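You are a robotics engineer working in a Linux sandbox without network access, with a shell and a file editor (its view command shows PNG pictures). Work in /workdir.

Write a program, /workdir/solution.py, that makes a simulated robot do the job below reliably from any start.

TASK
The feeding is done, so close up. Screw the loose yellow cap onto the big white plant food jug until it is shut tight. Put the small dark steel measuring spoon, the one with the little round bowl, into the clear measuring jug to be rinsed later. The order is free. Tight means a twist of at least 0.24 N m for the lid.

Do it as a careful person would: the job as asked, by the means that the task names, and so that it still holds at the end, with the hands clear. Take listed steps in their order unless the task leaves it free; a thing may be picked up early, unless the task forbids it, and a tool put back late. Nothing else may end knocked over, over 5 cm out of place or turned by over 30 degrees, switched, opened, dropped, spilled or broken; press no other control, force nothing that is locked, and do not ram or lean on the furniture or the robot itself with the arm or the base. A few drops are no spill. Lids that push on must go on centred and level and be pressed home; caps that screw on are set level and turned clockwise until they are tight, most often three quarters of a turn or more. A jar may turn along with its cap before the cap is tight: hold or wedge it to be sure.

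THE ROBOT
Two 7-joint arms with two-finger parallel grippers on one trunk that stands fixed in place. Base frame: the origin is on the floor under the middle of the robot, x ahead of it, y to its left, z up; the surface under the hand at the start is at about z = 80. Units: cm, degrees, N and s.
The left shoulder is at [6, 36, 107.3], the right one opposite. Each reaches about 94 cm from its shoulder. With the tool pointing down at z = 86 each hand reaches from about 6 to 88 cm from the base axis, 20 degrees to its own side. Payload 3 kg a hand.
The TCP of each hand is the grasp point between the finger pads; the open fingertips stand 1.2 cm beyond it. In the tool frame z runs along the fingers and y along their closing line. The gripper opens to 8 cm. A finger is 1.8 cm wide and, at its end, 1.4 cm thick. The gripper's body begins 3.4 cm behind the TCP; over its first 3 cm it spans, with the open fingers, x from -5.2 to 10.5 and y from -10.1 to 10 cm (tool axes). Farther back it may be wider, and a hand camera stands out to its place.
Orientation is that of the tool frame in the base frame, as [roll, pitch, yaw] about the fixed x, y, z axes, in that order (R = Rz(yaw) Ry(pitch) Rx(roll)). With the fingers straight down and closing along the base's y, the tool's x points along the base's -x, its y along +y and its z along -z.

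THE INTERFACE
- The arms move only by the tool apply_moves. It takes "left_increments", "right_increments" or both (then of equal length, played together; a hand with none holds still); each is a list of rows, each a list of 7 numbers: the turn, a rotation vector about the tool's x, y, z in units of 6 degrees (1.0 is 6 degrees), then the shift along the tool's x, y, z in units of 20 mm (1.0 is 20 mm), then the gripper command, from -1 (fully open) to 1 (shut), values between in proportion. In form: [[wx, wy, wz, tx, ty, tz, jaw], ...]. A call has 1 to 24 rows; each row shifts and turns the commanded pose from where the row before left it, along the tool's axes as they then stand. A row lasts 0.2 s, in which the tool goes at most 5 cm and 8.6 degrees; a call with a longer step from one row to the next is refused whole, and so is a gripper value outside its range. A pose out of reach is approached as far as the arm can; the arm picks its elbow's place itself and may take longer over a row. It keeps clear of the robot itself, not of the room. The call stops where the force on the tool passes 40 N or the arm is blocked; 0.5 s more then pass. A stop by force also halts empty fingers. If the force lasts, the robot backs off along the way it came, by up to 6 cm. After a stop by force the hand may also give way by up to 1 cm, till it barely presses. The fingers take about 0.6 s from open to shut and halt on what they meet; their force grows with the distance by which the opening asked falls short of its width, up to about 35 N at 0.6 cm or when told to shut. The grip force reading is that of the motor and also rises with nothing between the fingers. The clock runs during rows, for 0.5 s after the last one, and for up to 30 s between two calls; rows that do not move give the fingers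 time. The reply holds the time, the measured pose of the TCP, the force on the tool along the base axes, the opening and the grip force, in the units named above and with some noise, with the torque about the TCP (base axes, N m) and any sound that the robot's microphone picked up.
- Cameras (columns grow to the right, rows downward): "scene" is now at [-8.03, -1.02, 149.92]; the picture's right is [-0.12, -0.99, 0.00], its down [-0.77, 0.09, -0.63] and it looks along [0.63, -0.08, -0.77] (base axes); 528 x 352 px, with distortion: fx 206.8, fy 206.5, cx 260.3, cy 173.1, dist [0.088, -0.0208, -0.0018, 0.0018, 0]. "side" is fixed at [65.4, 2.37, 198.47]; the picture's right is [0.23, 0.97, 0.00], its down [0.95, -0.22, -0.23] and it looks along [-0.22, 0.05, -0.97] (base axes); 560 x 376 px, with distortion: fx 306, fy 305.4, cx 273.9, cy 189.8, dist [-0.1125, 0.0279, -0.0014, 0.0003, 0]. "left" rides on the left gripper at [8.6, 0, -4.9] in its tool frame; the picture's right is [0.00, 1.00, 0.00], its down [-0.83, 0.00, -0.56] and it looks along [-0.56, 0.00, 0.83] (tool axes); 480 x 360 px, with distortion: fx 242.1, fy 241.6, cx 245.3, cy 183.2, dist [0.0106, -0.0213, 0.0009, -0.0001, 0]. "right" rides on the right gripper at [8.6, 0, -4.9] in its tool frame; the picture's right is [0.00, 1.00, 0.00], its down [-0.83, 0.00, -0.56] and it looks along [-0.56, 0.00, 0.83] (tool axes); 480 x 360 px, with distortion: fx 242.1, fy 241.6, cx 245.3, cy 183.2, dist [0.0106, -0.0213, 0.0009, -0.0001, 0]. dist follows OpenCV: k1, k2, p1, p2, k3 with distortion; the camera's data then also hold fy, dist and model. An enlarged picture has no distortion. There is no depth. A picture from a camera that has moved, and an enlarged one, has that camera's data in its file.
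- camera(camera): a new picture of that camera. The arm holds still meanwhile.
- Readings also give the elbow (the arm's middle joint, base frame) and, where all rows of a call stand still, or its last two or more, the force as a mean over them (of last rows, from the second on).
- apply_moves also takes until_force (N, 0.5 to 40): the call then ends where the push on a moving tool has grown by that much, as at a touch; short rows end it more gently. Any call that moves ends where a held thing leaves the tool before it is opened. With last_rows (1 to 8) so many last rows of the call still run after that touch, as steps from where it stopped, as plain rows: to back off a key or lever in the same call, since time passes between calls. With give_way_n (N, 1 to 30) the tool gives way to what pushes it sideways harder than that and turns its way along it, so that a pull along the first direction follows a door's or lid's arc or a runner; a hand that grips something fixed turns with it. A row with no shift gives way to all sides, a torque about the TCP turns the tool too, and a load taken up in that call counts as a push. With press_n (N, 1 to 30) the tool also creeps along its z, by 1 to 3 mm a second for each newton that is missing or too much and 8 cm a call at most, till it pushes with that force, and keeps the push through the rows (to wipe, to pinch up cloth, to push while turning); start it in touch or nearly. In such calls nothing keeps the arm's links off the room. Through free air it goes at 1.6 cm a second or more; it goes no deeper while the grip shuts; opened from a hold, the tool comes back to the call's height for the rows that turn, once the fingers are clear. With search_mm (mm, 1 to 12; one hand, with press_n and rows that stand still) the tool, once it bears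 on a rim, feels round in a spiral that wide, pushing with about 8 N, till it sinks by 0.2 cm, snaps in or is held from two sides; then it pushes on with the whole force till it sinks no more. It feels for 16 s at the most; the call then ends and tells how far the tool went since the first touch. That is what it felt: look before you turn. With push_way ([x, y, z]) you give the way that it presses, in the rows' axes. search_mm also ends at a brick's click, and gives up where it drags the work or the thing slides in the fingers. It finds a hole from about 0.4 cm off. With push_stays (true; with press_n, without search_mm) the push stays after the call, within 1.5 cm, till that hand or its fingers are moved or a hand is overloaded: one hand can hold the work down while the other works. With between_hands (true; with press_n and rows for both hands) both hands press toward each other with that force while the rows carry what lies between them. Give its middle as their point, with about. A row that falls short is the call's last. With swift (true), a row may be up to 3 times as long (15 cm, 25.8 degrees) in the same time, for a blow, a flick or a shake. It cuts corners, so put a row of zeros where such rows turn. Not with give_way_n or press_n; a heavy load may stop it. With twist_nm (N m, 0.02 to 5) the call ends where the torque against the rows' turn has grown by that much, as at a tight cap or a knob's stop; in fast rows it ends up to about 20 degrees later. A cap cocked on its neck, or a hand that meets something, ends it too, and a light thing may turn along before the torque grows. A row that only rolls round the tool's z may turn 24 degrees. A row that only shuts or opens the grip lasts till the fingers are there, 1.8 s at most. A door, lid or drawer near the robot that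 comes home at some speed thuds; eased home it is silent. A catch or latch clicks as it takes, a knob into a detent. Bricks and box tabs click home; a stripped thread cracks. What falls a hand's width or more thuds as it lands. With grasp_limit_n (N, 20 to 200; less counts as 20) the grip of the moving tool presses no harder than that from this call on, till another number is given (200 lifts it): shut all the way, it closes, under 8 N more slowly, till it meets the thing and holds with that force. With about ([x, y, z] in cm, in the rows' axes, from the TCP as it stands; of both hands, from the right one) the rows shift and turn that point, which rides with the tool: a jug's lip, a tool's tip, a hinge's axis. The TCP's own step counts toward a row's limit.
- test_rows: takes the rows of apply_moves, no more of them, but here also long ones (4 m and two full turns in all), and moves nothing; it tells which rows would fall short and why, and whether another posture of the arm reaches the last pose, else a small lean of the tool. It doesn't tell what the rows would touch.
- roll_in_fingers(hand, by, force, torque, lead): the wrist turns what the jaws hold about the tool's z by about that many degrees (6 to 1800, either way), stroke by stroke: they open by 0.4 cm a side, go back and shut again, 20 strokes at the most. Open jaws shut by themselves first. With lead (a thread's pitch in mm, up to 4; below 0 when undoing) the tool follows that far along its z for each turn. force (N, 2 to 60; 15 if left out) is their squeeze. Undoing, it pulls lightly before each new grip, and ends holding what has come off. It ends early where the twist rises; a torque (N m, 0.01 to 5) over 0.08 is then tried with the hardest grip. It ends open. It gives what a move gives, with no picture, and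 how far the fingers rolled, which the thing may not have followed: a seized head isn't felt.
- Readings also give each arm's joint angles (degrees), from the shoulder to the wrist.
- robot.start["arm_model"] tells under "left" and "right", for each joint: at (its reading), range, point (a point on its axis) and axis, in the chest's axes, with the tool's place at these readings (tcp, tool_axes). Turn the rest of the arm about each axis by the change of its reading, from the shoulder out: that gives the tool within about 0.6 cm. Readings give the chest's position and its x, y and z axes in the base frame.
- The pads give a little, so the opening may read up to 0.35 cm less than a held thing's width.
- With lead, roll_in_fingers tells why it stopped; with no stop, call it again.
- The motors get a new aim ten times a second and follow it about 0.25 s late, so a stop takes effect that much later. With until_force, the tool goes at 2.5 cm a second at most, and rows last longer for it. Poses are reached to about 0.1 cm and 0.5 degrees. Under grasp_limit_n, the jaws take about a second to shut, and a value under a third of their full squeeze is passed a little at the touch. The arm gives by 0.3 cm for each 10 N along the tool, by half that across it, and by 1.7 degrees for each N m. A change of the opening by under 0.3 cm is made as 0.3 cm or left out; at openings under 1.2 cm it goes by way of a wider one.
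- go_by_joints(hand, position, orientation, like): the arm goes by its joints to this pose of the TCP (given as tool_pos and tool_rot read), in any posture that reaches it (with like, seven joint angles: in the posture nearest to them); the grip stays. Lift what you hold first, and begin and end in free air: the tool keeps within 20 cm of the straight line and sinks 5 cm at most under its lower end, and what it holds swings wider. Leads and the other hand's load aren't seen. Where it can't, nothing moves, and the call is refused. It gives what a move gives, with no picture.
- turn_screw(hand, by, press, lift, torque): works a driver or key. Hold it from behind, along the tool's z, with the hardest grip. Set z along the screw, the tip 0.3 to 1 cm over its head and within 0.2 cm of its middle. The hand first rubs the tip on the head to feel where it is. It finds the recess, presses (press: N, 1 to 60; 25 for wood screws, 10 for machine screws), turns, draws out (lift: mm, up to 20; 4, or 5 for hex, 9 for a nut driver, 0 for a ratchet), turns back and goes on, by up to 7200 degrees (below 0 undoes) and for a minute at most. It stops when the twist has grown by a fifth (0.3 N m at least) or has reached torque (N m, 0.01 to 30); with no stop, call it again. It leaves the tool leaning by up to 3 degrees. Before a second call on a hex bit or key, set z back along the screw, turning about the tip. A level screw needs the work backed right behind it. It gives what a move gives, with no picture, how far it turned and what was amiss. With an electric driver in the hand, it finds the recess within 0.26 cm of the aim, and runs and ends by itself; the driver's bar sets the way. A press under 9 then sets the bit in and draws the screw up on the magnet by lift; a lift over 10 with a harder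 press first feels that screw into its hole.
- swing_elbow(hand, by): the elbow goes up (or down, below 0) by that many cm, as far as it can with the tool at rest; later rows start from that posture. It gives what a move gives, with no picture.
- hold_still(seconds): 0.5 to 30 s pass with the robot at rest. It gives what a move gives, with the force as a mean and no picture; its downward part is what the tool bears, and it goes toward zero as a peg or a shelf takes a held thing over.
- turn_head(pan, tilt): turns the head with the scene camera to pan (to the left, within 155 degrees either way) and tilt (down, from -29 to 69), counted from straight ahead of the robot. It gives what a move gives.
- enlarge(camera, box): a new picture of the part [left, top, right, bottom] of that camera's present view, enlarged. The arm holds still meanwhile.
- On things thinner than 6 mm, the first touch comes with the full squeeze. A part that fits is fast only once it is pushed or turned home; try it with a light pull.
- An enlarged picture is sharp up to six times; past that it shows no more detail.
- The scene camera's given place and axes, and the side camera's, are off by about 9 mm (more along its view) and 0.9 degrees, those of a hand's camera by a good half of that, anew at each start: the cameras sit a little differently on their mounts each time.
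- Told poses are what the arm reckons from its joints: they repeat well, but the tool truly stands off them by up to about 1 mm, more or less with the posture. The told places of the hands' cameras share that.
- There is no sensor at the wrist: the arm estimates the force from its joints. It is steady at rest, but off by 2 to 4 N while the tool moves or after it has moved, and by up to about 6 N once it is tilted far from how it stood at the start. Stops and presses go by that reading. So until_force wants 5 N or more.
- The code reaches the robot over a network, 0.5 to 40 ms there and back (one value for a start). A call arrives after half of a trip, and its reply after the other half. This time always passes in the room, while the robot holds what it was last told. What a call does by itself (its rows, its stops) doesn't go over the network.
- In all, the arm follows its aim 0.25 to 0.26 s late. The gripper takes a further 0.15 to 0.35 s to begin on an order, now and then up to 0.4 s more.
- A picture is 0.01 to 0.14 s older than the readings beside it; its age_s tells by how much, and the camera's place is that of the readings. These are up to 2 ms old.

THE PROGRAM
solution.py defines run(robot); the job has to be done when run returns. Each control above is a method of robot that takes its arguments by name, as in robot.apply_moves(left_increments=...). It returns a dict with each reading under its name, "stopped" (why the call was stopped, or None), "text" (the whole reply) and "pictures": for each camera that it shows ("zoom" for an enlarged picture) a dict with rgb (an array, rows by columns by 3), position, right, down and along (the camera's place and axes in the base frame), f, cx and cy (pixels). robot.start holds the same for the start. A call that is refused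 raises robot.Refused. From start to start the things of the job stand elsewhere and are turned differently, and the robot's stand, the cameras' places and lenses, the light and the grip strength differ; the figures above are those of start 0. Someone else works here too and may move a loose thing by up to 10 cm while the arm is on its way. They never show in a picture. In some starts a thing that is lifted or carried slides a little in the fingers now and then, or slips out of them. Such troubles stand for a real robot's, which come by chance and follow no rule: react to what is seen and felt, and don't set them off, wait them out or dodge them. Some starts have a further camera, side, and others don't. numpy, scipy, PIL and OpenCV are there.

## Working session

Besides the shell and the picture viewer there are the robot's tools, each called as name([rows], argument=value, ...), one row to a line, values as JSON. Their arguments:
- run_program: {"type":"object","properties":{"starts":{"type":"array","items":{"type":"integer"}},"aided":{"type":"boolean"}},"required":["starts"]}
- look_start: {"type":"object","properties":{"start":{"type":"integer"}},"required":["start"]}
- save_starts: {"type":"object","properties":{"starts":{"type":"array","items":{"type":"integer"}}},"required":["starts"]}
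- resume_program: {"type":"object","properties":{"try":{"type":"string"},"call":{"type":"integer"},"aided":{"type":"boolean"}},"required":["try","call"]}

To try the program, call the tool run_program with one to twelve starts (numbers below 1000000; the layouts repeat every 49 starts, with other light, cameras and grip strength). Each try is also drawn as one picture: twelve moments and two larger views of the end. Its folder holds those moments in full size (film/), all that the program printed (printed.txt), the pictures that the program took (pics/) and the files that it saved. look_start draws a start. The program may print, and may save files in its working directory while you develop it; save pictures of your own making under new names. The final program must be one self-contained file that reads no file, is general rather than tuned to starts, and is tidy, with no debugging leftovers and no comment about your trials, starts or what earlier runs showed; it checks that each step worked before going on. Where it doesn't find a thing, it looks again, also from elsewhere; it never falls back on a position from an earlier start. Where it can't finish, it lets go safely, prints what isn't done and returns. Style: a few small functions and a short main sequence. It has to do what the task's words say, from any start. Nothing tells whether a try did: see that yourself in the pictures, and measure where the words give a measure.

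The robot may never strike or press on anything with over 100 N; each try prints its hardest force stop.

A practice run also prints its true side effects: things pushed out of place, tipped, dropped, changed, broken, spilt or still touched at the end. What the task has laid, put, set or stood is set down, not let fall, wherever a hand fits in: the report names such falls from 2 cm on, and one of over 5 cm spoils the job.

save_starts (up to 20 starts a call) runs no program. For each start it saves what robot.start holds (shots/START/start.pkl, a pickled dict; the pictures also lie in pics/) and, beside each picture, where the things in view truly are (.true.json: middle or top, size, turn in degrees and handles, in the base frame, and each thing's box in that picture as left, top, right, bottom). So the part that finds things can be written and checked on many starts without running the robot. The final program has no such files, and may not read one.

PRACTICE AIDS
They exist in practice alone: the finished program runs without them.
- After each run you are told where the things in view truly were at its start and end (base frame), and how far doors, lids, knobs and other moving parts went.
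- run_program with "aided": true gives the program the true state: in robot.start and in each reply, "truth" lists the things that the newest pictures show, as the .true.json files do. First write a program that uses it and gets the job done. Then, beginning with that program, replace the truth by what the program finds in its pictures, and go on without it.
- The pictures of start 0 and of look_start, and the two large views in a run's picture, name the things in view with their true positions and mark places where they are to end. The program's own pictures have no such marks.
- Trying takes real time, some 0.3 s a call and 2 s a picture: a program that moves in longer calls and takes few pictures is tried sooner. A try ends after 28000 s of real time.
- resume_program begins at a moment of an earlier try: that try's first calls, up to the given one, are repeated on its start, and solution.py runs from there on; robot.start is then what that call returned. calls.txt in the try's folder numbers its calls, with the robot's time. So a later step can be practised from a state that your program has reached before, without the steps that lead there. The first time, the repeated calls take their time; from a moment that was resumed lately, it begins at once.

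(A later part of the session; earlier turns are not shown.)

```bash
cd /workdir && cat dev/main.py
```

```text
"""Puts the measuring spoon into the measuring jug and screws the cap onto the plant food jug.

Lengths are in cm, angles in degrees. A place is (x, y, yaw). "Beaker" is the clear measuring jug.
"""
import itertools
from typing import NamedTuple

import cv2
import numpy as np
from scipy.spatial.transform import Rotation

UP = np.array([0.0, 0.0, 1.0])
TABLE = 80.0
BENCH = np.array([56.0, 0.0, TABLE])
NECK_TOP, RIM_TOP = TABLE + 26.8, TABLE + 14.6
CAP_HEIGHT, CAP_RADIUS = 2.2, 2.4
CAP_GRIP = 1.6
REACH = 70
TRIES = 7
CAMERA, SIGHT = np.array([8.6, 0.0, -4.9]), np.array([-0.56, 0.0, 0.83])


class Trouble(Exception):
    """A step did not work."""


# Geometry

def direction(degrees):
    a = np.radians(degrees)
    return np.stack([np.cos(a), np.sin(a), 0 * a], -1)


def azimuth(vector):
    return np.degrees(np.arctan2(vector[1], vector[0]))


def turn(vector):
    return cv2.Rodrigues(np.asarray(vector, float))[0]


def at(place, height):
    return np.array([place[0], place[1], height])


def apart(a, b):
    return np.hypot(a[0] - b[0], a[1] - b[1])


def grid(*axes):
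    return np.array(list(itertools.product(*axes)), float)


def strokes(corners):
    return np.stack([corners[:-1], corners[1:]], 1)


def line(start, end, count=8):
    return strokes(np.linspace(start, end, count + 1))


def ring(radius, height, count=24):
    return strokes(radius * direction(np.linspace(0, 360, count + 1)) + height * UP)


def mirrored(model):
    return np.vstack([model, model * [1, -1, 1]])


def placed(model, places):
    """The model's points at each of the places."""
    x, y, yaw = places.reshape(-1, 3).T.reshape(3, -1, *[1] * (model.ndim - 1))
    flat = (model[..., 0] + 1j * model[..., 1]) * np.exp(1j * np.radians(yaw)) + x + 1j * y
    return np.stack(np.broadcast_arrays(flat.real, flat.imag, model[..., 2]), -1)


def climb(score, start, steps):
    """Pattern search for the nearest peak of a score that takes many candidates at once."""
    best, moves = np.array(start, float), grid(*[(0, -s, s) if s else (0,) for s in steps])
    for _ in range(4):
        for _ in range(8):
            scores = score(best + moves)
            best = best + moves[scores.argmax()]
            if scores.argmax() == 0:
                break
        moves = moves / 2
    return best, float(scores.max())


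# Seeing: each thing is a set of short strokes that should lie along edges of the picture.

NECK = np.vstack([ring(2.0, NECK_TOP), ring(2.09, NECK_TOP - 1.1, 16)])
RINGS = {'cap': ring(2.3, TABLE + CAP_HEIGHT), 'lid': ring(2.3, NECK_TOP + 0.5), 'neck': NECK, 'jug': NECK,
         'spoon': ring(1.96, TABLE + 1.9), 'beaker': np.vstack([ring(5.88, RIM_TOP), ring(4.92, TABLE + 0.1, 16)])}
SPOON = np.vstack([RINGS['spoon'], mirrored(line((-1.7, 1.35, TABLE + 1.75), (-9.4, 0.85, TABLE + 0.3), 14))])
HANDLE = (RIM_TOP - 1.6) * UP + [line((6.3, 1, 0), (9.2, 1, 0)), line((6.3, -1, 0), (9.2, -1, 0)),
                                 strokes(direction(np.linspace(-50, 50, 9)) * 1.2 + [8.7, 0, 0])]
FINGERS = mirrored(np.vstack([
    line((.88, 4.9, .96), (.88, 4.9, -.55), 12), line((.88, 4.82, -.55), (-.88, 4.82, -.55)),
    line((.88, 4.83, -.55), (.88, 5.53, -1.7), 6), line((.88, 4, .96), (.88, 5.38, .96), 10),
    line((.88, 5.38, .96), (.88, 5.38, -.55), 6), line((-.88, 4, -.55), (-.88, 4.7, -.55), 6)]))
GOOD_FIT = {'cap': 0.35, 'lid': 0.3, 'spoon': 0.31, 'neck': 0.3, 'jug': 0.31, 'beaker': 0.25}


class View:
    """A picture with its camera, and the direction and clarity of its edges."""

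    def __init__(self, picture, shift=0.0, roll=0.0):
        self.picture = picture
        self.eye = np.array(picture['position']) + shift
        self.axes = np.array([picture['right'], picture['down'], picture['along']])
        self.axes = self.axes @ turn(np.radians(roll) * self.axes[2]).T
        self.rgb = cv2.GaussianBlur(picture['rgb'].astype(np.float32), (0, 0), 0.8)
        edges = ((cv2.Sobel(self.rgb, -1, 0, 1) - 1j * cv2.Sobel(self.rgb, -1, 1, 0)) ** 2).sum(2)
        strength = np.abs(edges)
        edges /= strength + cv2.GaussianBlur(strength, (0, 0), 2) + 3 * np.median(strength) + 20
        self.edges = np.float32(np.dstack([edges.real, edges.imag]))

    def project(self, points):
        """Pixels, as column + i row."""
        x, y, z = np.moveaxis(np.float32(points - self.eye) @ np.float32(self.axes.T), -1, 0)
        z = np.maximum(z, np.hypot(x, y) / 2 + 1e-3)
        x, y, p = x / z, y / z, self.picture
        k1, k2, p1, p2, k3 = p.get('dist', [0] * 5)
        r = x * x + y * y
        bulge = 1 + r * (k1 + r * (k2 + r * k3)) + 2 * (p1 * y + p2 * x)
        return p['cx'] + p['f'] * (x * bulge + p2 * r) + 1j * (p['cy'] + p.get('fy', p['f']) * (y * bulge + p1 * r))

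    def agreement(self, models):
        """How well each model's strokes lie along edges."""
        ends = self.project(models)
        way = np.exp(2j * np.angle(ends[..., 1] - ends[..., 0]))
        edges = sample(self.edges, ends.mean(-1))
        return (edges[..., 0] * way.real + edges[..., 1] * way.imag).mean(-1)

    def colours(self, place, radius, height):
        return sample(self.rgb, self.project(placed(ring(radius, height)[:, 0], place)))[0]

    def fit(self, model, place, turning=0):
        return climb(lambda places: self.agreement(placed(model, places)), place, (0.1, 0.1, turning))


def sample(image, pixels):
    flat = np.complex64(pixels.reshape(-1, pixels.shape[-1]))
    return cv2.remap(image, flat.real.copy(), flat.imag.copy(), cv2.INTER_LINEAR).reshape(*pixels.shape, -1)


def yellowness(rgb):
    return (rgb[..., :2].min(-1) - rgb[..., 2]) / (rgb.max(-1) + 20)


def mount_error(picture, tcp, R):
    """Where the open fingers show in a hand's picture tells how its camera is shifted and rolled."""
    view = View(picture)
    eye, along = (view.eye - tcp) @ R, view.axes[2] @ R

    def score(errors):
        rolls = Rotation.from_rotvec(np.radians(errors[:, 3:]) * along).as_matrix()
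        seen = eye + (FINGERS - eye - errors[:, None, None, :3]) @ rolls[:, None]
        return view.agreement(tcp + seen @ R.T)

    errors = grid(*[np.arange(-1.6, 1.61, 0.125)] * 3, [0])
    peaks = [climb(score, errors[i], (0.06, 0.06, 0.06, 0.5)) for i in np.argsort(-score(errors))[:5]]
    return max(peaks, key=lambda peak: peak[1])


def ring_peaks(view, rings, near, span):
    """The places within span of near where level rings fit the picture best."""
    p = view.picture
    rows, columns = np.indices(view.rgb.shape[:2])[:, ::2, ::2]
    rays = np.dstack([(columns - p['cx']) / p['f'], (rows - p['cy']) / p['f'], np.ones(rows.shape)]) @ view.axes
    places = (view.eye + rays * (rings[0, 0, 2] - view.eye[2]) / np.minimum(rays[..., 2:], -1e-3)) * [1, 1, 0]
    within = np.abs(places[..., :2] - near[:2]).max(-1) < span
    scores = np.zeros(rows.shape, np.float32)
    for row in np.flatnonzero(within.any(1)):
        scores[row, within[row]] = view.agreement(rings + places[row, within[row]][:, None, None])
    peaks = (scores == cv2.dilate(scores, np.ones((3, 3)))) & (scores > 0.05)
    return places[peaks][np.argsort(-scores[peaks])[:12]]


def jug_outline(eye):
    """The near edge of the jug's foot and its two sides, as seen from eye, in the jug's own axes."""
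    way = direction(np.linspace(0, 360, 49))
    foot = strokes(way / np.linalg.norm(way / [8.26, 5.8, 1], 5.3, 1)[:, None] + (TABLE + 1.3) * UP)
    near = np.cross(eye - foot[:, 0], foot[:, 1] - foot[:, 0])[:, 2] > 0
    return np.vstack([foot[near]] + [line(end + 2 * UP, end + 12 * UP) for end in foot[near != np.roll(near, 1), 0]])


def judge_cap(view, place, score, top=TABLE + CAP_HEIGHT):
    wall, around = yellowness(view.colours(place, 2.3, top - 0.7)), yellowness(view.colours(place, 4.5, top - 1.2))
    return place, score * (np.percentile(wall, 80) - np.median(around) > 0.1)


def judge_lid(view, place, score):
    return judge_cap(view, place, score, NECK_TOP + 0.5)


def judge_spoon(view, place, score):
    turned = place + grid([0], [0], range(0, 360, 3))
    place, score = view.fit(SPOON, turned[view.agreement(placed(SPOON, turned)).argmax()], 1)
    bowl, around = view.colours(place, 1.5, TABLE + 1.9), view.colours(place, 3.3, TABLE + 1)
    return place, score * (np.median(bowl) < 0.65 * np.median(around))


def judge_jug(view, place, score):
    best, shifts = (0.0, 0), grid(*[np.arange(-1.2, 1.3, 0.4)] * 2, [0])
    for yaw in range(0, 180, 4):
        body = jug_outline((view.eye - place) @ turn(np.radians(yaw) * UP))
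        if len(body):
            best = max(best, (view.agreement(placed(body, place + shifts + yaw * UP)).max(), yaw))
    return place + best[1] * UP, (score + best[0]) / 2


def judge_beaker(view, place, score):
    turned = place + grid([0], [0], range(0, 360, 2))
    parts = view.agreement(placed(HANDLE, turned))
    return turned[(parts.min(1) + parts.mean(1)).argmax()], score


def find(view, name, near, span, margin=0.0):
    """The place of a thing within span of near, or None."""
    judge = {'cap': judge_cap, 'lid': judge_lid, 'spoon': judge_spoon, 'jug': judge_jug, 'beaker': judge_beaker}
    found = [view.fit(RINGS[name], place) for place in ring_peaks(view, RINGS[name], near, span)]
    if name in judge:
        found = [judge[name](view, *candidate) for candidate in found]
    place, score = max(found, key=lambda candidate: candidate[1], default=(None, 0))
    note('find', name, place, score)
    return place if score > GOOD_FIT[name] + margin else None


def shows_inside(view, place):
    """Whether the cap lies upside down: the far edge of its floor then shows through its mouth."""
    arc = strokes(2.05 * direction(azimuth(place - view.eye) + np.linspace(-50, 50, 11)) + (TABLE + 0.25) * UP)
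    score = view.fit(arc, place)[1]
    note('inside', score)
    return score > 0.3


def shows_dark_bowl(view, place):
    """Whether something in the beaker is much darker than any shadow beside it."""
    offsets = grid(*[np.arange(-10, 10, 0.25)] * 2, [0])
    radii = np.linalg.norm(offsets, axis=1)
    brightness = sample(view.rgb, view.project(at(place, TABLE + 1.5) + offsets)).mean(-1)
    note('dark', np.percentile(brightness[radii < 4.6], 0.2) / np.percentile(brightness[np.abs(radii - 8) < 2], 3))
    return np.percentile(brightness[radii < 4.6], 0.2) < 0.6 * np.percentile(brightness[np.abs(radii - 8) < 2], 3)


# Moving

# Balls around the forearm (inward, back from the wrist, radius) and the hand (tool axes, radius).
FOREARM = np.array([(-0.5, 0, 5.2), (4, 0, 5.2), (8.2, 0, 5), (9, 6, 3.6), (8.5, 10, 3.3), (8, 14, 3.3),
                    (5.2, 18, 4.5), (0.5, 22, 5.7), (0, 28, 5.7), (0, 34, 5.7)])
HAND = np.array([(0, 0, z, 4.6) for z in (-13, -17, -21, -24.5)]
                + [(0, y, -5.5, 2) for y in np.linspace(-8.3, 8.3, 9)]
                + [(0, y, z, 3) for y in np.linspace(-7.5, 7.5, 5) for z in (-8, -11)]
                + [(0, y, z, 1.1) for y in (-5, 0, 5) for z in (0, -2)]
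                + [(8.7, 0, -5.3, 2), (5.5, 0, -8, 1.5), (-3.6, 0, -7.4, 1.9), (-3.6, 0, -9.5, 1.9)])


class Posture(NamedTuple):
    """The fingers point down, the camera behind them looking toward heading; lean swings them forward."""
    position: np.ndarray
    heading: float
    lean: float = 0.0
    roll: float = 0.0

    @property
    def axes(self):
        return Rotation.from_euler('zyz', [self.roll, 180 - self.lean, self.heading], degrees=True).as_matrix()

    def moved(self, by):
        return self._replace(position=self.position + by)

    def backed(self, length):
        return self.moved(-length * self.axes[:, 2])


def viewpoint(target, heading, lean, height):
    """The posture at a height from which the hand's camera has the target in the middle of its picture."""
    posture = Posture(target, heading, lean)
    sight, camera = posture.axes @ SIGHT, posture.axes @ CAMERA
    return posture.moved(sight * (height + camera[2] - target[2]) / sight[2] - camera)


class Arm:
    def __init__(self, robot, name, readings):
        model, chest = robot.start['arm_model'][name], np.array(robot.start['chest position'])
        self.robot, self.name, self.readings, self.side = robot, name, readings, 1 if name == 'left' else -1
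        self.zero, self.limits = np.array(model['at']), np.array(model['range']) + [6, -6]
        self.points, self.axes = np.array(model['point']) + chest, np.array(model['axis'])
        self.axes /= np.linalg.norm(self.axes, axis=1, keepdims=True)
        self.tcp, self.tool = model['tcp'] + chest, Rotation.from_matrix(np.transpose(model['tool_axes'])).as_matrix()
        self.shoulder = self.points[0]
        self.rest = Posture(np.array([36.0, 50.0 * self.side, TABLE + 55]), 0, -20)
        self.mount = mount_error(robot.start['pictures'][name], *self.pose())[0]
        self.jaw = -1.0
        self.source = None  # the posture in which the held thing stood on the bench

    def read(self, what):
        return np.array(self.readings[f'{self.name}_{what}'], float)

    def pose(self):
        return self.read('tool_pos'), Rotation.from_euler('xyz', self.read('tool_rot'), degrees=True).as_matrix()

    def posture(self):
        position, R = self.pose()
        heading, spin = azimuth(R[:, 2]), azimuth([R[1, 1] - R[0, 0], -R[1, 0] - R[0, 1]])
        return Posture(position, heading, azimuth([-R[2, 2], np.hypot(*R[:2, 2])]), heading - spin)

    def bearing(self, place):
        return azimuth(place - self.shoulder)

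    def stretch(self, posture):
        """How far the wrist is from the shoulder, and its bearing."""
        flange = posture.backed(20.7).position
        out = np.cross(posture.axes[:, 2], direction(self.bearing(flange) + 90))
        return np.linalg.norm(flange - 8.8 * out / np.linalg.norm(out) - self.shoulder), self.bearing(flange)

    def forward(self, joints):
        """The tool's position and axes, and each joint's point and axis."""
        R, t, points, axes = np.eye(3), np.zeros(3), [], []
        for point, axis, angle in zip(self.points, self.axes, np.radians(joints - self.zero)):
            points.append(R @ point + t)
            axes.append(R @ axis)
            R = R @ turn(axis * angle)
            t = points[-1] - R @ point
        return R @ self.tcp + t, R @ self.tool, np.array(points), np.array(axes)

    def solve(self, posture):
        """The joint angles of a posture with the elbow straight up, or None if it is out of reach."""
        stretch, bearing = self.stretch(posture)
        if stretch > REACH + 2:
            return None
        R, across, spin = posture.axes, direction(bearing + 90), posture.heading - posture.roll - bearing
        joints = np.array([-self.side * bearing, 20, 0, 100, 0, 70, self.side * spin])
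        for _ in range(40):
            tcp, tool, points, axes = self.forward(joints)
            elbow = points[3]
            error = np.r_[posture.position - tcp, 20 * cv2.Rodrigues(R @ tool.T)[0].ravel(),
                          across @ (self.shoulder - elbow)]
< truncated lines 342-429 >
...ug': np.array([(0, 6.5, 3.9, 2, 21.3), (0, 3.5, 2, 2, 23.3), (0, 6.3, 0, 1.3, 24.6), (0, 0, 0, 2.4, 27.4)]),
          'beaker': np.array([(0, 0, 0, 6.1, 14.7), (-5.5, 0, 0, 1.7, 14.7), (7, 2, 0, 1.2, 13.8)])}
# Lean and turn of the hand for pictures from above.
SIDES = (-26, 0), (-10, 0), (-10, 50), (-10, -50), (5, 0)


def beyond(a, b):
    """The distance from a corner, given how far one is outside each of its two sides."""
    return np.hypot(np.maximum(a, 0), np.maximum(b, 0)) + np.minimum(np.maximum(a, b), 0)


def choose(options, room, ample):
    """The first of the options that has ample room, else the one with the most."""
    best, most = None, 0.2
    for option in options:
        gap = room(*option)
        if gap > most + 0.15:
            best, most = option, gap
        if most > ample:
            break
    if best is None:
        raise Trouble('there is no room for the arm')
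    if isinstance(best[1], Posture): note('choose', best[0].name, best[1].position, *map(float, best[1][1:]), 'room', most)
    return best


class Bench:
    """The robot's two arms and what is known of the things in front of it."""

    def __init__(self, robot):
        self.robot, self.readings = robot, dict(robot.start)
        self.arms = [Arm(robot, name, self.readings) for name in ('left', 'right')]
        self.places, self.tight = {}, False

    def other(self, arm):
        return self.arms[arm is self.arms[0]]

    def by_distance(self, place):
        return sorted(self.arms, key=lambda arm: apart(arm.shoulder, place))

    def clearance(self, arm, joints):
        """The smallest gap between the arm and the two jugs."""
        if joints is None:
            return -np.inf
        centres, radii = arm.balls(joints)
        gaps = [(centres[:, 2] - radii).min() - TABLE + 5]
        for name in BLOCKS.keys() & self.places.keys():
            place = self.places[name]
            x, y, z = ((centres - at(place, TABLE)) @ turn(np.radians(place[2]) * UP)).T
            for middle, length, width, rounding, height in BLOCKS[name]:
                beside = beyond(np.abs(x - middle) - length, np.abs(y) - width) - rounding
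                gaps.append((beyond(beside, z - height) - radii).min())
        return min(gaps)

    def room(self, arm, *postures):
        """The smallest gap in the postures and on the way up from the first."""
        path = arm.column(postures[0], postures[0].position[2] + 14) + [*postures[1:]]
        return min(self.clearance(arm, arm.solve(posture)) for posture in path)

    def route_room(self, arm, up, down):
        start, path = arm.solve(up[-1]), [arm.solve(posture) for posture in down]
        if path[-1] is None:
            return -np.inf
        crossing = np.linspace(arm.read('joint angles') if start is None else start, path[-1], 16)
        return min(min(self.clearance(arm, joints) for joints in crossing) - 3,
                   *(self.clearance(arm, joints) for joints in path))

    def cross(self, arm, goal):
        """Rises, crosses over by the joints as low as is safe, and comes down."""
        start = arm.posture()
        routes = ((arm, arm.column(start, height), arm.column(goal, height))
                  for height in TABLE + np.array([26, 32, 38, 44, 50]))
        _, up, down = choose(routes, self.route_room, 1.5)
        if up[-1].position[2] > start.position[2] + 0.5:
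            arm.move(*up[1:])
        arm.go(down[-1])
        if down[-1].position[2] > goal.position[2] + 0.5:
            arm.move(*down[-2::-1], step=2)

    def park(self, *arms):
        for arm in arms or self.arms:
            if np.linalg.norm(arm.pose()[0] - arm.rest.position) > 2:
                self.cross(arm, arm.rest)

    def travel(self, arm, goal):
        self.park(self.other(arm))
        self.cross(arm, goal)

    def head_view(self, centre, half):
        """An enlarged picture of the part of the bench around centre."""
        self.park()
        self.robot.turn_head(pan=0, tilt=48)
        whole = View(self.robot.camera(camera='scene')['pictures']['scene'])
        pixels = whole.project(at(centre, TABLE) + grid([-half, half], [-half, half], [0, 12]))
        box = np.clip([pixels.real.min(), pixels.imag.min(), pixels.real.max(), pixels.imag.max()],
                      0, whole.rgb.shape[1::-1] * 2)
        return View(self.robot.enlarge(camera='scene', box=box.astype(int).tolist())['pictures']['zoom'])

    def hand_views(self, target, sides=SIDES):
        """Pictures of a point from above, each from another side."""
        for lean, aside in sides:
            for arm in self.by_distance(target):
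                posture = viewpoint(target, arm.bearing(target) + aside, lean, TABLE + 40)
                if arm.solve(posture) is not None:
                    self.travel(arm, posture)
                    yield arm.view()
                    break

    def lookouts(self):
        """Pictures of the whole bench: from the head first, then from the hands."""
        yield self.head_view(BENCH, 38)
        for centre in BENCH + grid([-12, 15], [20, -20], [0]):
            yield self.head_view(centre, 24)
        for centre in BENCH + grid([-12, 15], [16, -16], [0]):
            yield from itertools.islice(self.hand_views(centre), 1)

    def guesses(self, name):
        """Places where a thing may be, each with its doubt and the sides from which to check it."""
        if name in self.places:
            yield self.places[name], 2, 1
        for view in self.lookouts():
            place = find(view, name, BENCH, 48, 0.07 if name == 'spoon' else 0)
            if place is not None:
                yield place, 7, 3

    def locate(self, name):
        """Finds a thing and measures its place from above; gives that picture."""
        for guess, doubt, count in self.guesses(name):
            for view in itertools.islice(self.hand_views(at(guess, RINGS[name][0, 0, 2])), count):
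                if self.look(view, name, guess, doubt):
                    return view
        raise Trouble(f"can't find the {name}")

    def look(self, view, name, guess, doubt=2):
        """Notes a thing's place if a hand's picture shows it near the guess; tells whether it does."""
        for part in ('lid', 'neck') if name == 'jug' else (name,):
            place = find(view, part, guess, doubt)
            if place is not None:
                self.places[name] = at(place, guess[2]) if name == 'jug' else place
                return True
        return False

    def approach(self, name, options, ample):
        """Brings a hand close to a thing for a last look. Gives the arm, its corrected posture and the picture."""
        arm, work, lookout = choose(options, self.room, ample)
        self.travel(arm, lookout)
        planned, view = self.places[name], arm.view()
        if not self.look(view, name, planned):
            raise Trouble(f'the {name} is not where it was')
        spin = self.places[name][2] - planned[2] if name == 'spoon' else 0
        position = at(self.places[name], 0) + turn(np.radians(spin) * UP) @ (work.position - at(planned, 0))
        return arm, work._replace(position=position, heading=work.heading + spin), view

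    def take(self, arm, name, grasp, width):
        """Shuts the fingers on a thing that is about that wide."""
        self.places.pop(name, None)
        if abs(arm.grip(0) - width) > 0.7:
            raise Trouble(f'the {name} is not in the fingers')
        arm.source = grasp

    def let_go(self):
        """Puts back what is still held and opens both hands."""
        for arm in self.arms:
            source = arm.source
            if source and arm.grip(0) > 0.8:
                arm.source = source
                options = [(arm, source._replace(heading=source.heading + aside)) for aside in range(0, 360, 30)]
                source = choose(options, self.room, 0.5)[1]
                self.travel(arm, source.moved(2 * UP))
                arm.touch(source)
            if arm.jaw > -1:
                arm.release()


# The spoon

def spoon_releases(bench, arm, lean):
    """The spoon, taken with this lean, dips into the beaker; the hand leans out toward the middle of the bench."""
    rim, more = at(bench.places['beaker'], RIM_TOP), max(-lean, 0)
    for heading in azimuth(BENCH - rim) + np.array([30, 0, 55, -30, -60]):
        above = Posture(rim - 2.5 * direction(heading) + (4.9 + 0.08 * more) * UP, heading, -48 - more)
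        yield arm, above, viewpoint(rim + 1.5 * direction(heading), heading, -24, RIM_TOP + 15)


def spoon_grasps(bench):
    place = bench.places['spoon']
    for lean, arm in itertools.product((10, 0, 18, -6, -15, -25), bench.by_distance(place)):
        if any(bench.room(*option) > 2 for option in spoon_releases(bench, arm, lean)):
            grasp = Posture(at(place, TABLE + 1.45) - 8.1 * direction(place[2]), place[2], lean)
            yield arm, grasp, grasp.moved(9 * UP)


def pick_up_spoon(bench):
    bench.locate('spoon')
    arm, grasp, _ = bench.approach('spoon', spoon_grasps(bench), 1.5)
    arm.grip(4)
    above = arm.touch(grasp.moved(-0.6 * UP)) - 0.6
    if above > 0.5:
        raise Trouble('the hand met something above the spoon')
    grasp = grasp.moved((above + 0.15) * UP)
    arm.move(grasp)
    bench.take(arm, 'spoon', grasp, 2.0)
    return arm


def put_spoon_in_beaker(bench):
    bench.locate('jug')
    bench.locate('beaker')
    arm = pick_up_spoon(bench)
    _, above, _ = bench.approach('beaker', spoon_releases(bench, arm, arm.source.lean), 3)
    arm.move(above.moved(5 * UP), above.moved(-4 * UP), step=1.4)
    arm.release()


def spoon_is_in_beaker(bench):
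    return shows_dark_bowl(bench.locate('beaker'), bench.places['beaker'])


# The cap

def neck_postures(bench, arms, lean):
    above = at(bench.places['jug'], NECK_TOP + 4)
    return [(arm, Posture(above, arm.bearing(above) + aside, lean))
            for aside in (0, -40, 40, -80, 80, -120, 120, 180) for arm in arms]


def cap_grasps(bench):
    position = at(bench.places['cap'], TABLE + CAP_GRIP)
    for lean, arm in itertools.product((0, 10, -10, 20, -20, -35), bench.by_distance(bench.places['jug'])):
        if any(bench.room(*option) > 1 for option in neck_postures(bench, [arm], lean)):
            for aside in sorted(range(-180, 180, 15), key=abs):
                grasp = Posture(position, arm.bearing(position) + aside, lean)
                yield arm, grasp, grasp.moved(7 * UP)


def pick_up_cap(bench):
    """Gives the arm that holds the cap with its mouth away from the hand."""
    bench.locate('cap')
    arm, grasp, view = bench.approach('cap', cap_grasps(bench), 3)
    upside_down = shows_inside(view, bench.places['cap'])
    if arm.touch(grasp) > 0.4:
        raise Trouble('the hand met something above the cap')
    bench.take(arm, 'cap', grasp, 2 * CAP_RADIUS)
    return hand_over(bench, arm) if upside_down else arm


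def meetings(giver, taker):
    """Postures in which the hands face each other along the axis of the held cap."""
    spots = sorted(grid([40, 48, 56], [-10, 0, 10], [TABLE + 39]), key=lambda spot: apart(spot, giver.source.position))
    for spot, flip, roll in itertools.product(spots, (1, -1), (90, -90)):
        offer = Posture(spot, 90 * flip * giver.side, giver.source.lean - 90 * flip)
        take = Posture(spot, 90 * taker.side, -90, roll).backed(2 * CAP_GRIP - CAP_HEIGHT)
        if abs(offer.lean) <= 90:
            yield giver, offer, take


def hand_over(bench, giver):
    """The other hand takes the cap from the opposite side, which turns it over."""
    def room(_, offer, take):
        return min(bench.room(giver, offer), bench.room(taker, take, take.backed(9)))

    taker, source = bench.other(giver), giver.source
    _, offer, take = choose(meetings(giver, taker), room, 4)
    bench.cross(giver, offer)
    bench.cross(taker, take.backed(9))
    try:
        taker.move(take, step=1)
        bench.take(taker, 'cap', source._replace(lean=0), 2 * CAP_RADIUS)
    finally:
        free = giver if taker.source else taker
        free.grip(8)
        free.move(free.posture().backed(9))
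    return taker


def set_cap_on_neck(bench, arm):
    _, above = choose(neck_postures(bench, [arm], arm.source.lean), bench.room, 2)
    bench.travel(arm, above)
    seat = above.moved(-4 * UP)
    height = arm.touch(seat.moved(-0.7 * UP)) - 0.7
    note('seat', height)
    if height > 0.5:
        arm.rows(np.zeros((3, 6)), press_n=8, search_mm=6, push_way=(-UP @ seat.axes).tolist())
        height = arm.pose()[0][2] - NECK_TOP
        note('search', height, arm.pose()[0] - seat.position)
    if abs(height) > 0.5:
        raise Trouble('the cap did not go onto the neck')
    arm.release()


def cap_is_on_jug(bench):
    """Also centres the jug's place: seen from two opposite sides, the camera's own errors cancel."""
    view = bench.locate('jug')
    first = bench.places['jug']
    for view in bench.hand_views(at(first, NECK_TOP), [(-26, 180)]):
        bench.look(view, 'jug', first)
    bench.places['jug'] = (first + bench.places['jug']) / 2
    note('find', 'jug', bench.places['jug'], 0)
    return find(view, 'lid', first, 2) is not None


def tighten_cap(bench):
    arm, above = choose(neck_postures(bench, bench.by_distance(bench.places['jug']), 0), bench.room, 2)
    bench.travel(arm, above)
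    if arm.touch(above.moved(-4 * UP)) > 0.4:
        raise Trouble('the hand met something beside the cap')
    stopped = arm.call('roll_in_fingers', hand=arm.name, by=540, force=30, torque=0.4, lead=4)
    rolled = bench.readings['fingers rolled']
    note('roll', rolled, stopped)
    bench.tight = 'torque' in stopped and rolled > 150
    if 'torque' in stopped and not bench.tight:
        arm.call('roll_in_fingers', hand=arm.name, by=-rolled - 60, force=30, lead=-4)
    arm.release()


def close_jug(bench):
    if not cap_is_on_jug(bench):
        set_cap_on_neck(bench, pick_up_cap(bench))
        if not cap_is_on_jug(bench):
            raise Trouble('the cap did not stay on the neck')
    tighten_cap(bench)


def jug_is_shut(bench):
    return bench.tight and cap_is_on_jug(bench)


# The job

def attempt(bench, step):
    """Takes a step, starting with empty hands; a trouble ends it."""
    try:
        bench.let_go()
        return step(bench)
    except (Trouble, bench.robot.Refused) as trouble:
        print(f'{step.__name__}: {trouble}')
        note('TROUBLE', step.__name__, trouble)
        return False


def achieve(bench, step, check):
    for _ in range(TRIES):
        attempt(bench, step)
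        if attempt(bench, check):
            return True
    return False


def run(robot):
    bench = Bench(robot)
    if not achieve(bench, put_spoon_in_beaker, spoon_is_in_beaker):
        print('Not done: the spoon is not in the measuring jug.')
    if not achieve(bench, close_jug, jug_is_shut):
        print('Not done: the cap is not screwed tight on the plant food jug.')
    attempt(bench, Bench.park)
```

```bash
cd /workdir && cat dev/probe2.py dev/debug.py dev/buildq.sh dev/build.sh dev/data.py dev/show.py dev/sum.sh; ls runs | tail -30
```

```text
def run(robot):
    bench = Bench(robot)
    rng = np.random.default_rng(int(abs(robot.start['left_tool_pos'][0] * 100)))
    bench.locate('jug'); bench.locate('beaker')
    for phase in range(3):
        try:
            bench.let_go()
            bench.locate('cap')
            options = [o for o in cap_grasps(bench)]
            rng.shuffle(options)
            options = list(itertools.islice((o for o in options if bench.room(*o) > 2), 2 if phase == 0 else 4))
            for o in options:
                arm, grasp, view = bench.approach('cap', [o], 1)
                shows_inside(view, bench.places['cap'])
            if phase == 2: break
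            arm.touch(grasp)
            bench.take(arm, 'cap', grasp, 4.8)
            hand_over(bench, arm)
            bench.let_go()
            bench.locate('cap')
            if _TRUTH['lid']['tilt'] > 90 and phase == 0:
                options = [o for o in cap_grasps(bench)]
                rng.shuffle(options)
                for o in itertools.islice((o for o in options if bench.room(*o) > 2), 5):
                    arm, grasp, view = bench.approach('cap', [o], 1)
                    shows_inside(view, bench.places['cap'])
                break
        except (Trouble, robot.Refused) as e:
            print(e); note('TROUBLE', e)
    attempt(bench, Bench.park)


import pickle as _pickle
import traceback as _traceback
_LOG, _TRUTH = [], {}
np.set_printoptions(precision=2, suppress=True, linewidth=200)
_NAMES = {'cap': 'lid', 'jug': 'plant food jug', 'neck': 'plant food jug', 'lid': 'lid', 'beaker': 'measuring jug', 'spoon': 'measuring spoon'}


def _write(text):
    with open('notes.txt', 'a') as f:
        f.write(text + '\n')


def note(*things):
    extra = ''
    if things[:2] == ('find', 'lid') and things[3] == 0: return
    if things[0] == 'find' and things[2] is not None and _NAMES[things[1]] in _TRUTH:
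        t = _TRUTH[_NAMES[things[1]]]
        c = np.array(t['centre'], float)
        if things[1] == 'spoon': c = c + 4.1 * direction(t['yaw'])
        if things[1] == 'beaker': c = c - 1.5 * direction(t['yaw'])
        extra = f" ERR {things[2][:2] - c[:2]} yaw {t['yaw']}"
    _write('    ' + ' '.join(f'{t:.2f}' if isinstance(t, (float, np.floating)) else str(t) for t in things) + extra)


class _Spy:
    def __init__(self, robot):
        self._robot, self.start, self.Refused, self._n = robot, robot.start, robot.Refused, 0
        self._truth(robot.start)

    def _truth(self, reply):
        for t in reply.get('truth') or []:
            old = _TRUTH.get(t['name'])
            if t['name'] in _NAMES.values() and (old is None or np.abs(np.subtract(old['centre'], t['centre'])).max() > 0.25 or abs(old['yaw'] - t['yaw']) > 1.5 or abs(old['tilt'] - t['tilt']) > 1.5):
                _write(f"    TRUTH {t['name']} {t['centre']} yaw {t['yaw']} tilt {t['tilt']}")
                _TRUTH[t['name']] = t
            elif t['name'] in _NAMES.values():
                old['centre'] = t['centre']

    def __getattr__(self, name):
        def call(**k):
            self._n += 1
            try:
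                r = getattr(self._robot, name)(**k)
            except self.Refused as e:
                _write(f'{self._n} {name} REFUSED {e}')
                raise
            who = '<'.join(f.name for f in _traceback.extract_stack()[-2:-7:-1] if f.name not in ('call', 'rows', '<genexpr>', 'run', '_run'))
            h = k.get('hand') or ('left' if 'left_increments' in k else 'right' if 'right_increments' in k else None)
            text = f'{self._n} {name} {who}'
            if h:
                heard = [l for l in r['text'].splitlines() if l.startswith('heard')]
                text += f" t={r['time']} {h} {r[h + '_tool_pos']} {r[h + '_tool_rot']} w={r[h + '_width']} F={r[h + '_force']} T={r[h + '_wrist_torque']} {r['stopped'] or ''} {heard or ''}"
            _write(text)
            self._truth(r)
            if r.get('pictures'):
                _LOG.append((self._n, who, k, r['pictures'], r.get('truth'), dict(_LAST)))
            elif 'left_tool_pos' in r:
                _LAST.update({a: b for a, b in r.items() if a.startswith(('left_', 'right_'))})
            return r
        return call


_LAST = {}
_run = run


def run(robot):
    try:
        _run(_Spy(robot))
    except Exception:
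        print(_traceback.format_exc()[-900:])
    finally:
        _pickle.dump(({k: v for k, v in robot.start.items()}, _LOG), open('log.pkl', 'wb'))
# main.py with a probe's run, and logging
cd /workdir; python3 -c "
s=open('dev/main.py').read(); open('solution.py','w').write(s[:s.index('def run(robot):')]+open('$1').read()+open('dev/debug.py').read())"
cd /workdir && cat dev/main.py dev/debug.py > solution.py && python3 -c "import ast;ast.parse(open('solution.py').read())"
import sys,glob,pickle,os; sys.path.insert(0,'/workdir/dev')
import main; from main import *
main.note=lambda *a:None
np.set_printoptions(precision=2,suppress=True,linewidth=200)
_M=pickle.load(open('/tmp/M.pkl','rb')) if os.path.exists('/tmp/M.pkl') else {}
def pose(r,h): return np.array(r[h+'_tool_pos'],float),Rotation.from_euler('xyz',r[h+'_tool_rot'],degrees=True).as_matrix()
def views(pattern,want):
    """yields (tag, who, View, truth so far)"""
    for d in sorted(glob.glob('/workdir/runs/'+pattern)):
        if not os.path.exists(d+'/log.pkl'): continue
        X=pickle.load(open(d+'/log.pkl','rb'))
        if len(X)!=2 or not X[1] or len(X[1][0])!=6: continue
        st,L=X; s=d.split('start')[-1]; T={t['name']:t for t in st.get('truth') or []}
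        for n,who,k,P,tr,last in L:
            T={**T,**{t['name']:t for t in tr or []}}; h=list(P)[0]
            if not want(who,h): continue
            if h in('left','right'):
                if (s,h) not in _M: _M[s,h]=mount_error(st['pictures'][h],*pose(st,h))[0]; pickle.dump(_M,open('/tmp/M.pkl','wb'))
                m=_M[s,h]; v=View(P[h],pose(last,h)[1]@m[:3],m[3])
            else: v=View(P[h])
            yield f'{d.split("/")[-1].replace("_start","/")}:{n}',who,v,T
def crop(v,point,r,size=160,tag=''):
    c=v.project(np.array([point,point+v.axes[0]*r])); h=abs(c[1]-c[0]); k=size/2/h
    im=cv2.warpAffine(v.picture['rgb'][...,::-1],np.float32([[k,0,size/2-k*c[0].real],[0,k,size/2-k*c[0].imag]]),(size,size),flags=cv2.INTER_CUBIC)
    cv2.putText(im,tag,(2,11),0,.38,(0,0,255),1); return im
def sheet(ims,cols,name='a'):
    ims=list(ims)
    while len(ims)%cols: ims.append(ims[0]*0)
    cv2.imwrite(f'/workdir/dev/{name}.png',np.vstack([np.hstack(ims[i:i+cols]) for i in range(0,len(ims),cols)]))
import sys,pickle,cv2,numpy as np
# show.py cols width run:n,n,n run:n ...
cols,W=int(sys.argv[1]),int(sys.argv[2]); ims=[]
for a in sys.argv[3:]:
    r,ns=a.split(':'); st,L=pickle.load(open(f'/workdir/runs/{r.replace("/","_start")}/log.pkl','rb'))
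    for n,who,k,P,tr,last in L:
        if (ns[0].isdigit() and str(n) in ns.split(',')) or (not ns[0].isdigit() and any(x in who for x in ns.split(','))):
            im=list(P.values())[0]['rgb'][...,::-1]; H=W*3//4; s=min(W/im.shape[1],H/im.shape[0]); im=cv2.resize(im,None,fx=s,fy=s,interpolation=cv2.INTER_CUBIC if s>1 else cv2.INTER_AREA)
            c=np.zeros((H,W,3),np.uint8); c[:im.shape[0],:im.shape[1]]=im[:H,:W]; cv2.putText(c,f'{r}:{n}',(4,14),0,.5,(0,0,255),1); ims.append(c)
while len(ims)%cols: ims.append(ims[0]*0)
cv2.imwrite('/workdir/dev/a.png',np.vstack([np.hstack(ims[i:i+cols]) for i in range(0,len(ims),cols)]))
# sum.sh run  : short account of each try
for d in /workdir/runs/$1_start*; do echo "== $(basename $d)"; grep -E "$2" $d/notes.txt | cut -c1-${3:-200}; done
022_start79
022_start80
023_start48
023_start55
024_start0
024_start18
024_start29
024_start4
024_start40
024_start46
024_start59
024_start64
024_start66
024_start7
024_start8
024_start80
025_start7
026_start29
027_start7
028_start29
029_start101
029_start106
029_start112
029_start127
029_start138
029_start146
029_start151
029_start165
029_start176
029_start189
```

```bash
cd /workdir && sed -n 335,435p dev/main.py
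```

```text
        joints = np.array([-self.side * bearing, 20, 0, 100, 0, 70, self.side * spin])
        for _ in range(40):
            tcp, tool, points, axes = self.forward(joints)
            elbow = points[3]
            error = np.r_[posture.position - tcp, 20 * cv2.Rodrigues(R @ tool.T)[0].ravel(),
                          across @ (self.shoulder - elbow)]
            if np.linalg.norm(error) < 0.03:
                joints[6] = (joints[6] - self.limits[6, 0]) % 360 + self.limits[6, 0]
                within = (joints >= self.limits[:, 0]).all() and (joints <= self.limits[:, 1]).all()
                return joints if within and joints[3] > 38 else None
            jacobian = np.vstack([np.cross(axes, tcp - points).T, 20 * axes.T,
                                  np.cross(axes, elbow - points) @ across * (np.arange(7) < 3)])
            step = np.degrees(jacobian.T @ np.linalg.solve(jacobian @ jacobian.T + 0.3 * np.eye(7), error))
            joints = joints + step * min(1, 20 / np.abs(step).max())
        return None

    def column(self, posture, height):
        """Postures from this one up to a height, drawn toward the shoulder as far as reach asks."""
        limit, rise, path = max(REACH, self.stretch(posture)[0]), max(height - posture.position[2], 0), [posture]
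        for _ in range(3):
            posture = posture.moved(rise / 3 * UP)
            for _ in range(4):
                stretch, bearing = self.stretch(posture)
                posture = posture.moved(min(limit - stretch, 0) * direction(bearing))
            path.append(posture)
        return path

    def balls(self, joints):
        tcp, tool, points, axes = self.forward(joints)
        elbow, wrist = points[3], points[4]
        back = axes[4] * np.sign(axes[4] @ (elbow - wrist))
        centres = [tcp + HAND[:, :3] @ tool.T, wrist - self.side * FOREARM[:, :1] * axes[5] + FOREARM[:, 1:2] * back,
                   elbow + np.outer([-6, 0, 6], axes[3])]
        return np.vstack(centres), np.r_[HAND[:, 3], FOREARM[:, 2], 6, 6, 6]

    def call(self, control, **arguments):
        """Runs a control of the robot; gives the reason why it was stopped, if it was."""
        self.readings.update(getattr(self.robot, control)(**arguments))
        stopped = self.readings['stopped'] or ''
        if 'left the tool' in stopped or self.source and self.read('width') < 0.8:
            raise Trouble('the thing slipped out of the fingers')
        return stopped

    def rows(self, rows, **options):
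        rows = [[*map(float, row), self.jaw] for row in rows]
        return self.call('apply_moves', **{f'{self.name}_increments': rows}, **options)

    def grip(self, width):
        self.jaw, self.source = 1 - min(width, 8) / 4, None
        self.rows(np.zeros((2, 6)))
        return float(self.read('width'))

    def slide(self, *path, step, **options):
        """Moves the tool in straight lines through the postures; tells whether it was stopped on the way."""
        (start, tool), rows = self.pose(), []
        for posture in path:
            spin = Rotation.from_matrix(tool.T @ posture.axes).as_rotvec()
            shift = (posture.position - start) @ tool
            count = int(max(np.linalg.norm(shift) / step, np.degrees(np.linalg.norm(spin)) / 7)) + 1
            rows += [np.r_[np.degrees(spin) / 6, shift @ turn(spin * i / count) / 2] / count for i in range(count)]
            start, tool = posture.position, posture.axes
        return any(self.rows(rows[i:i + 24], **options) for i in range(0, len(rows), 24))

    def move(self, *path, step=3.0):
        if self.slide(*path, step=step) or np.linalg.norm(self.pose()[0] - path[-1].position) > 1:
            raise Trouble(f'the {self.name} hand did not get through')

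    def touch(self, posture):
        """Goes gently toward a posture till it is there or meets something; gives how far it stays above it."""
        self.slide(posture, step=0.3, until_force=5)
        return self.pose()[0][2] - posture.position[2]

    def go(self, posture):
        """Goes through free air, by the joints."""
        yaw = azimuth(posture.axes[:, 0])
        R = turn(-np.radians(yaw) * UP) @ posture.axes
        angles = np.array([azimuth([R[1, 1], -R[1, 2]]), azimuth([R[0, 0], -R[2, 0]]), yaw])
        if self.call('go_by_joints', hand=self.name, position=posture.position.tolist(), orientation=angles.tolist(),
                     like=self.solve(posture).tolist()):
            raise Trouble(f'the {self.name} arm was stopped on its way')

    def release(self):
        """Opens a little, rises clear, and opens fully."""
        self.grip(float(self.read('width')) + 1.5)
        self.move(*self.column(self.posture(), self.pose()[0][2] + 8)[1:], step=1.5)
        self.grip(8)

    def view(self):
        picture = self.robot.camera(camera=self.name)['pictures'][self.name]
        return View(picture, self.pose()[1] @ self.mount[:3], self.mount[3])


# Upright blocks that hold each jug: middle, half length, half width, rounding, height.
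BLOCKS = {'jug': np.array([(0, 6.5, 3.9, 2, 21.3), (0, 3.5, 2, 2, 23.3), (0, 6.3, 0, 1.3, 24.6), (0, 0, 0, 2.4, 27.4)]),
          'beaker': np.array([(0, 0, 0, 6.1, 14.7), (-5.5, 0, 0, 1.7, 14.7), (7, 2, 0, 1.2, 13.8)])}
# Lean and turn of the hand for pictures from above.
SIDES = (-26, 0), (-10, 0), (-10, 50), (-10, -50), (5, 0)


def beyond(a, b):
    """The distance from a corner, given how far one is outside each of its two sides."""
```

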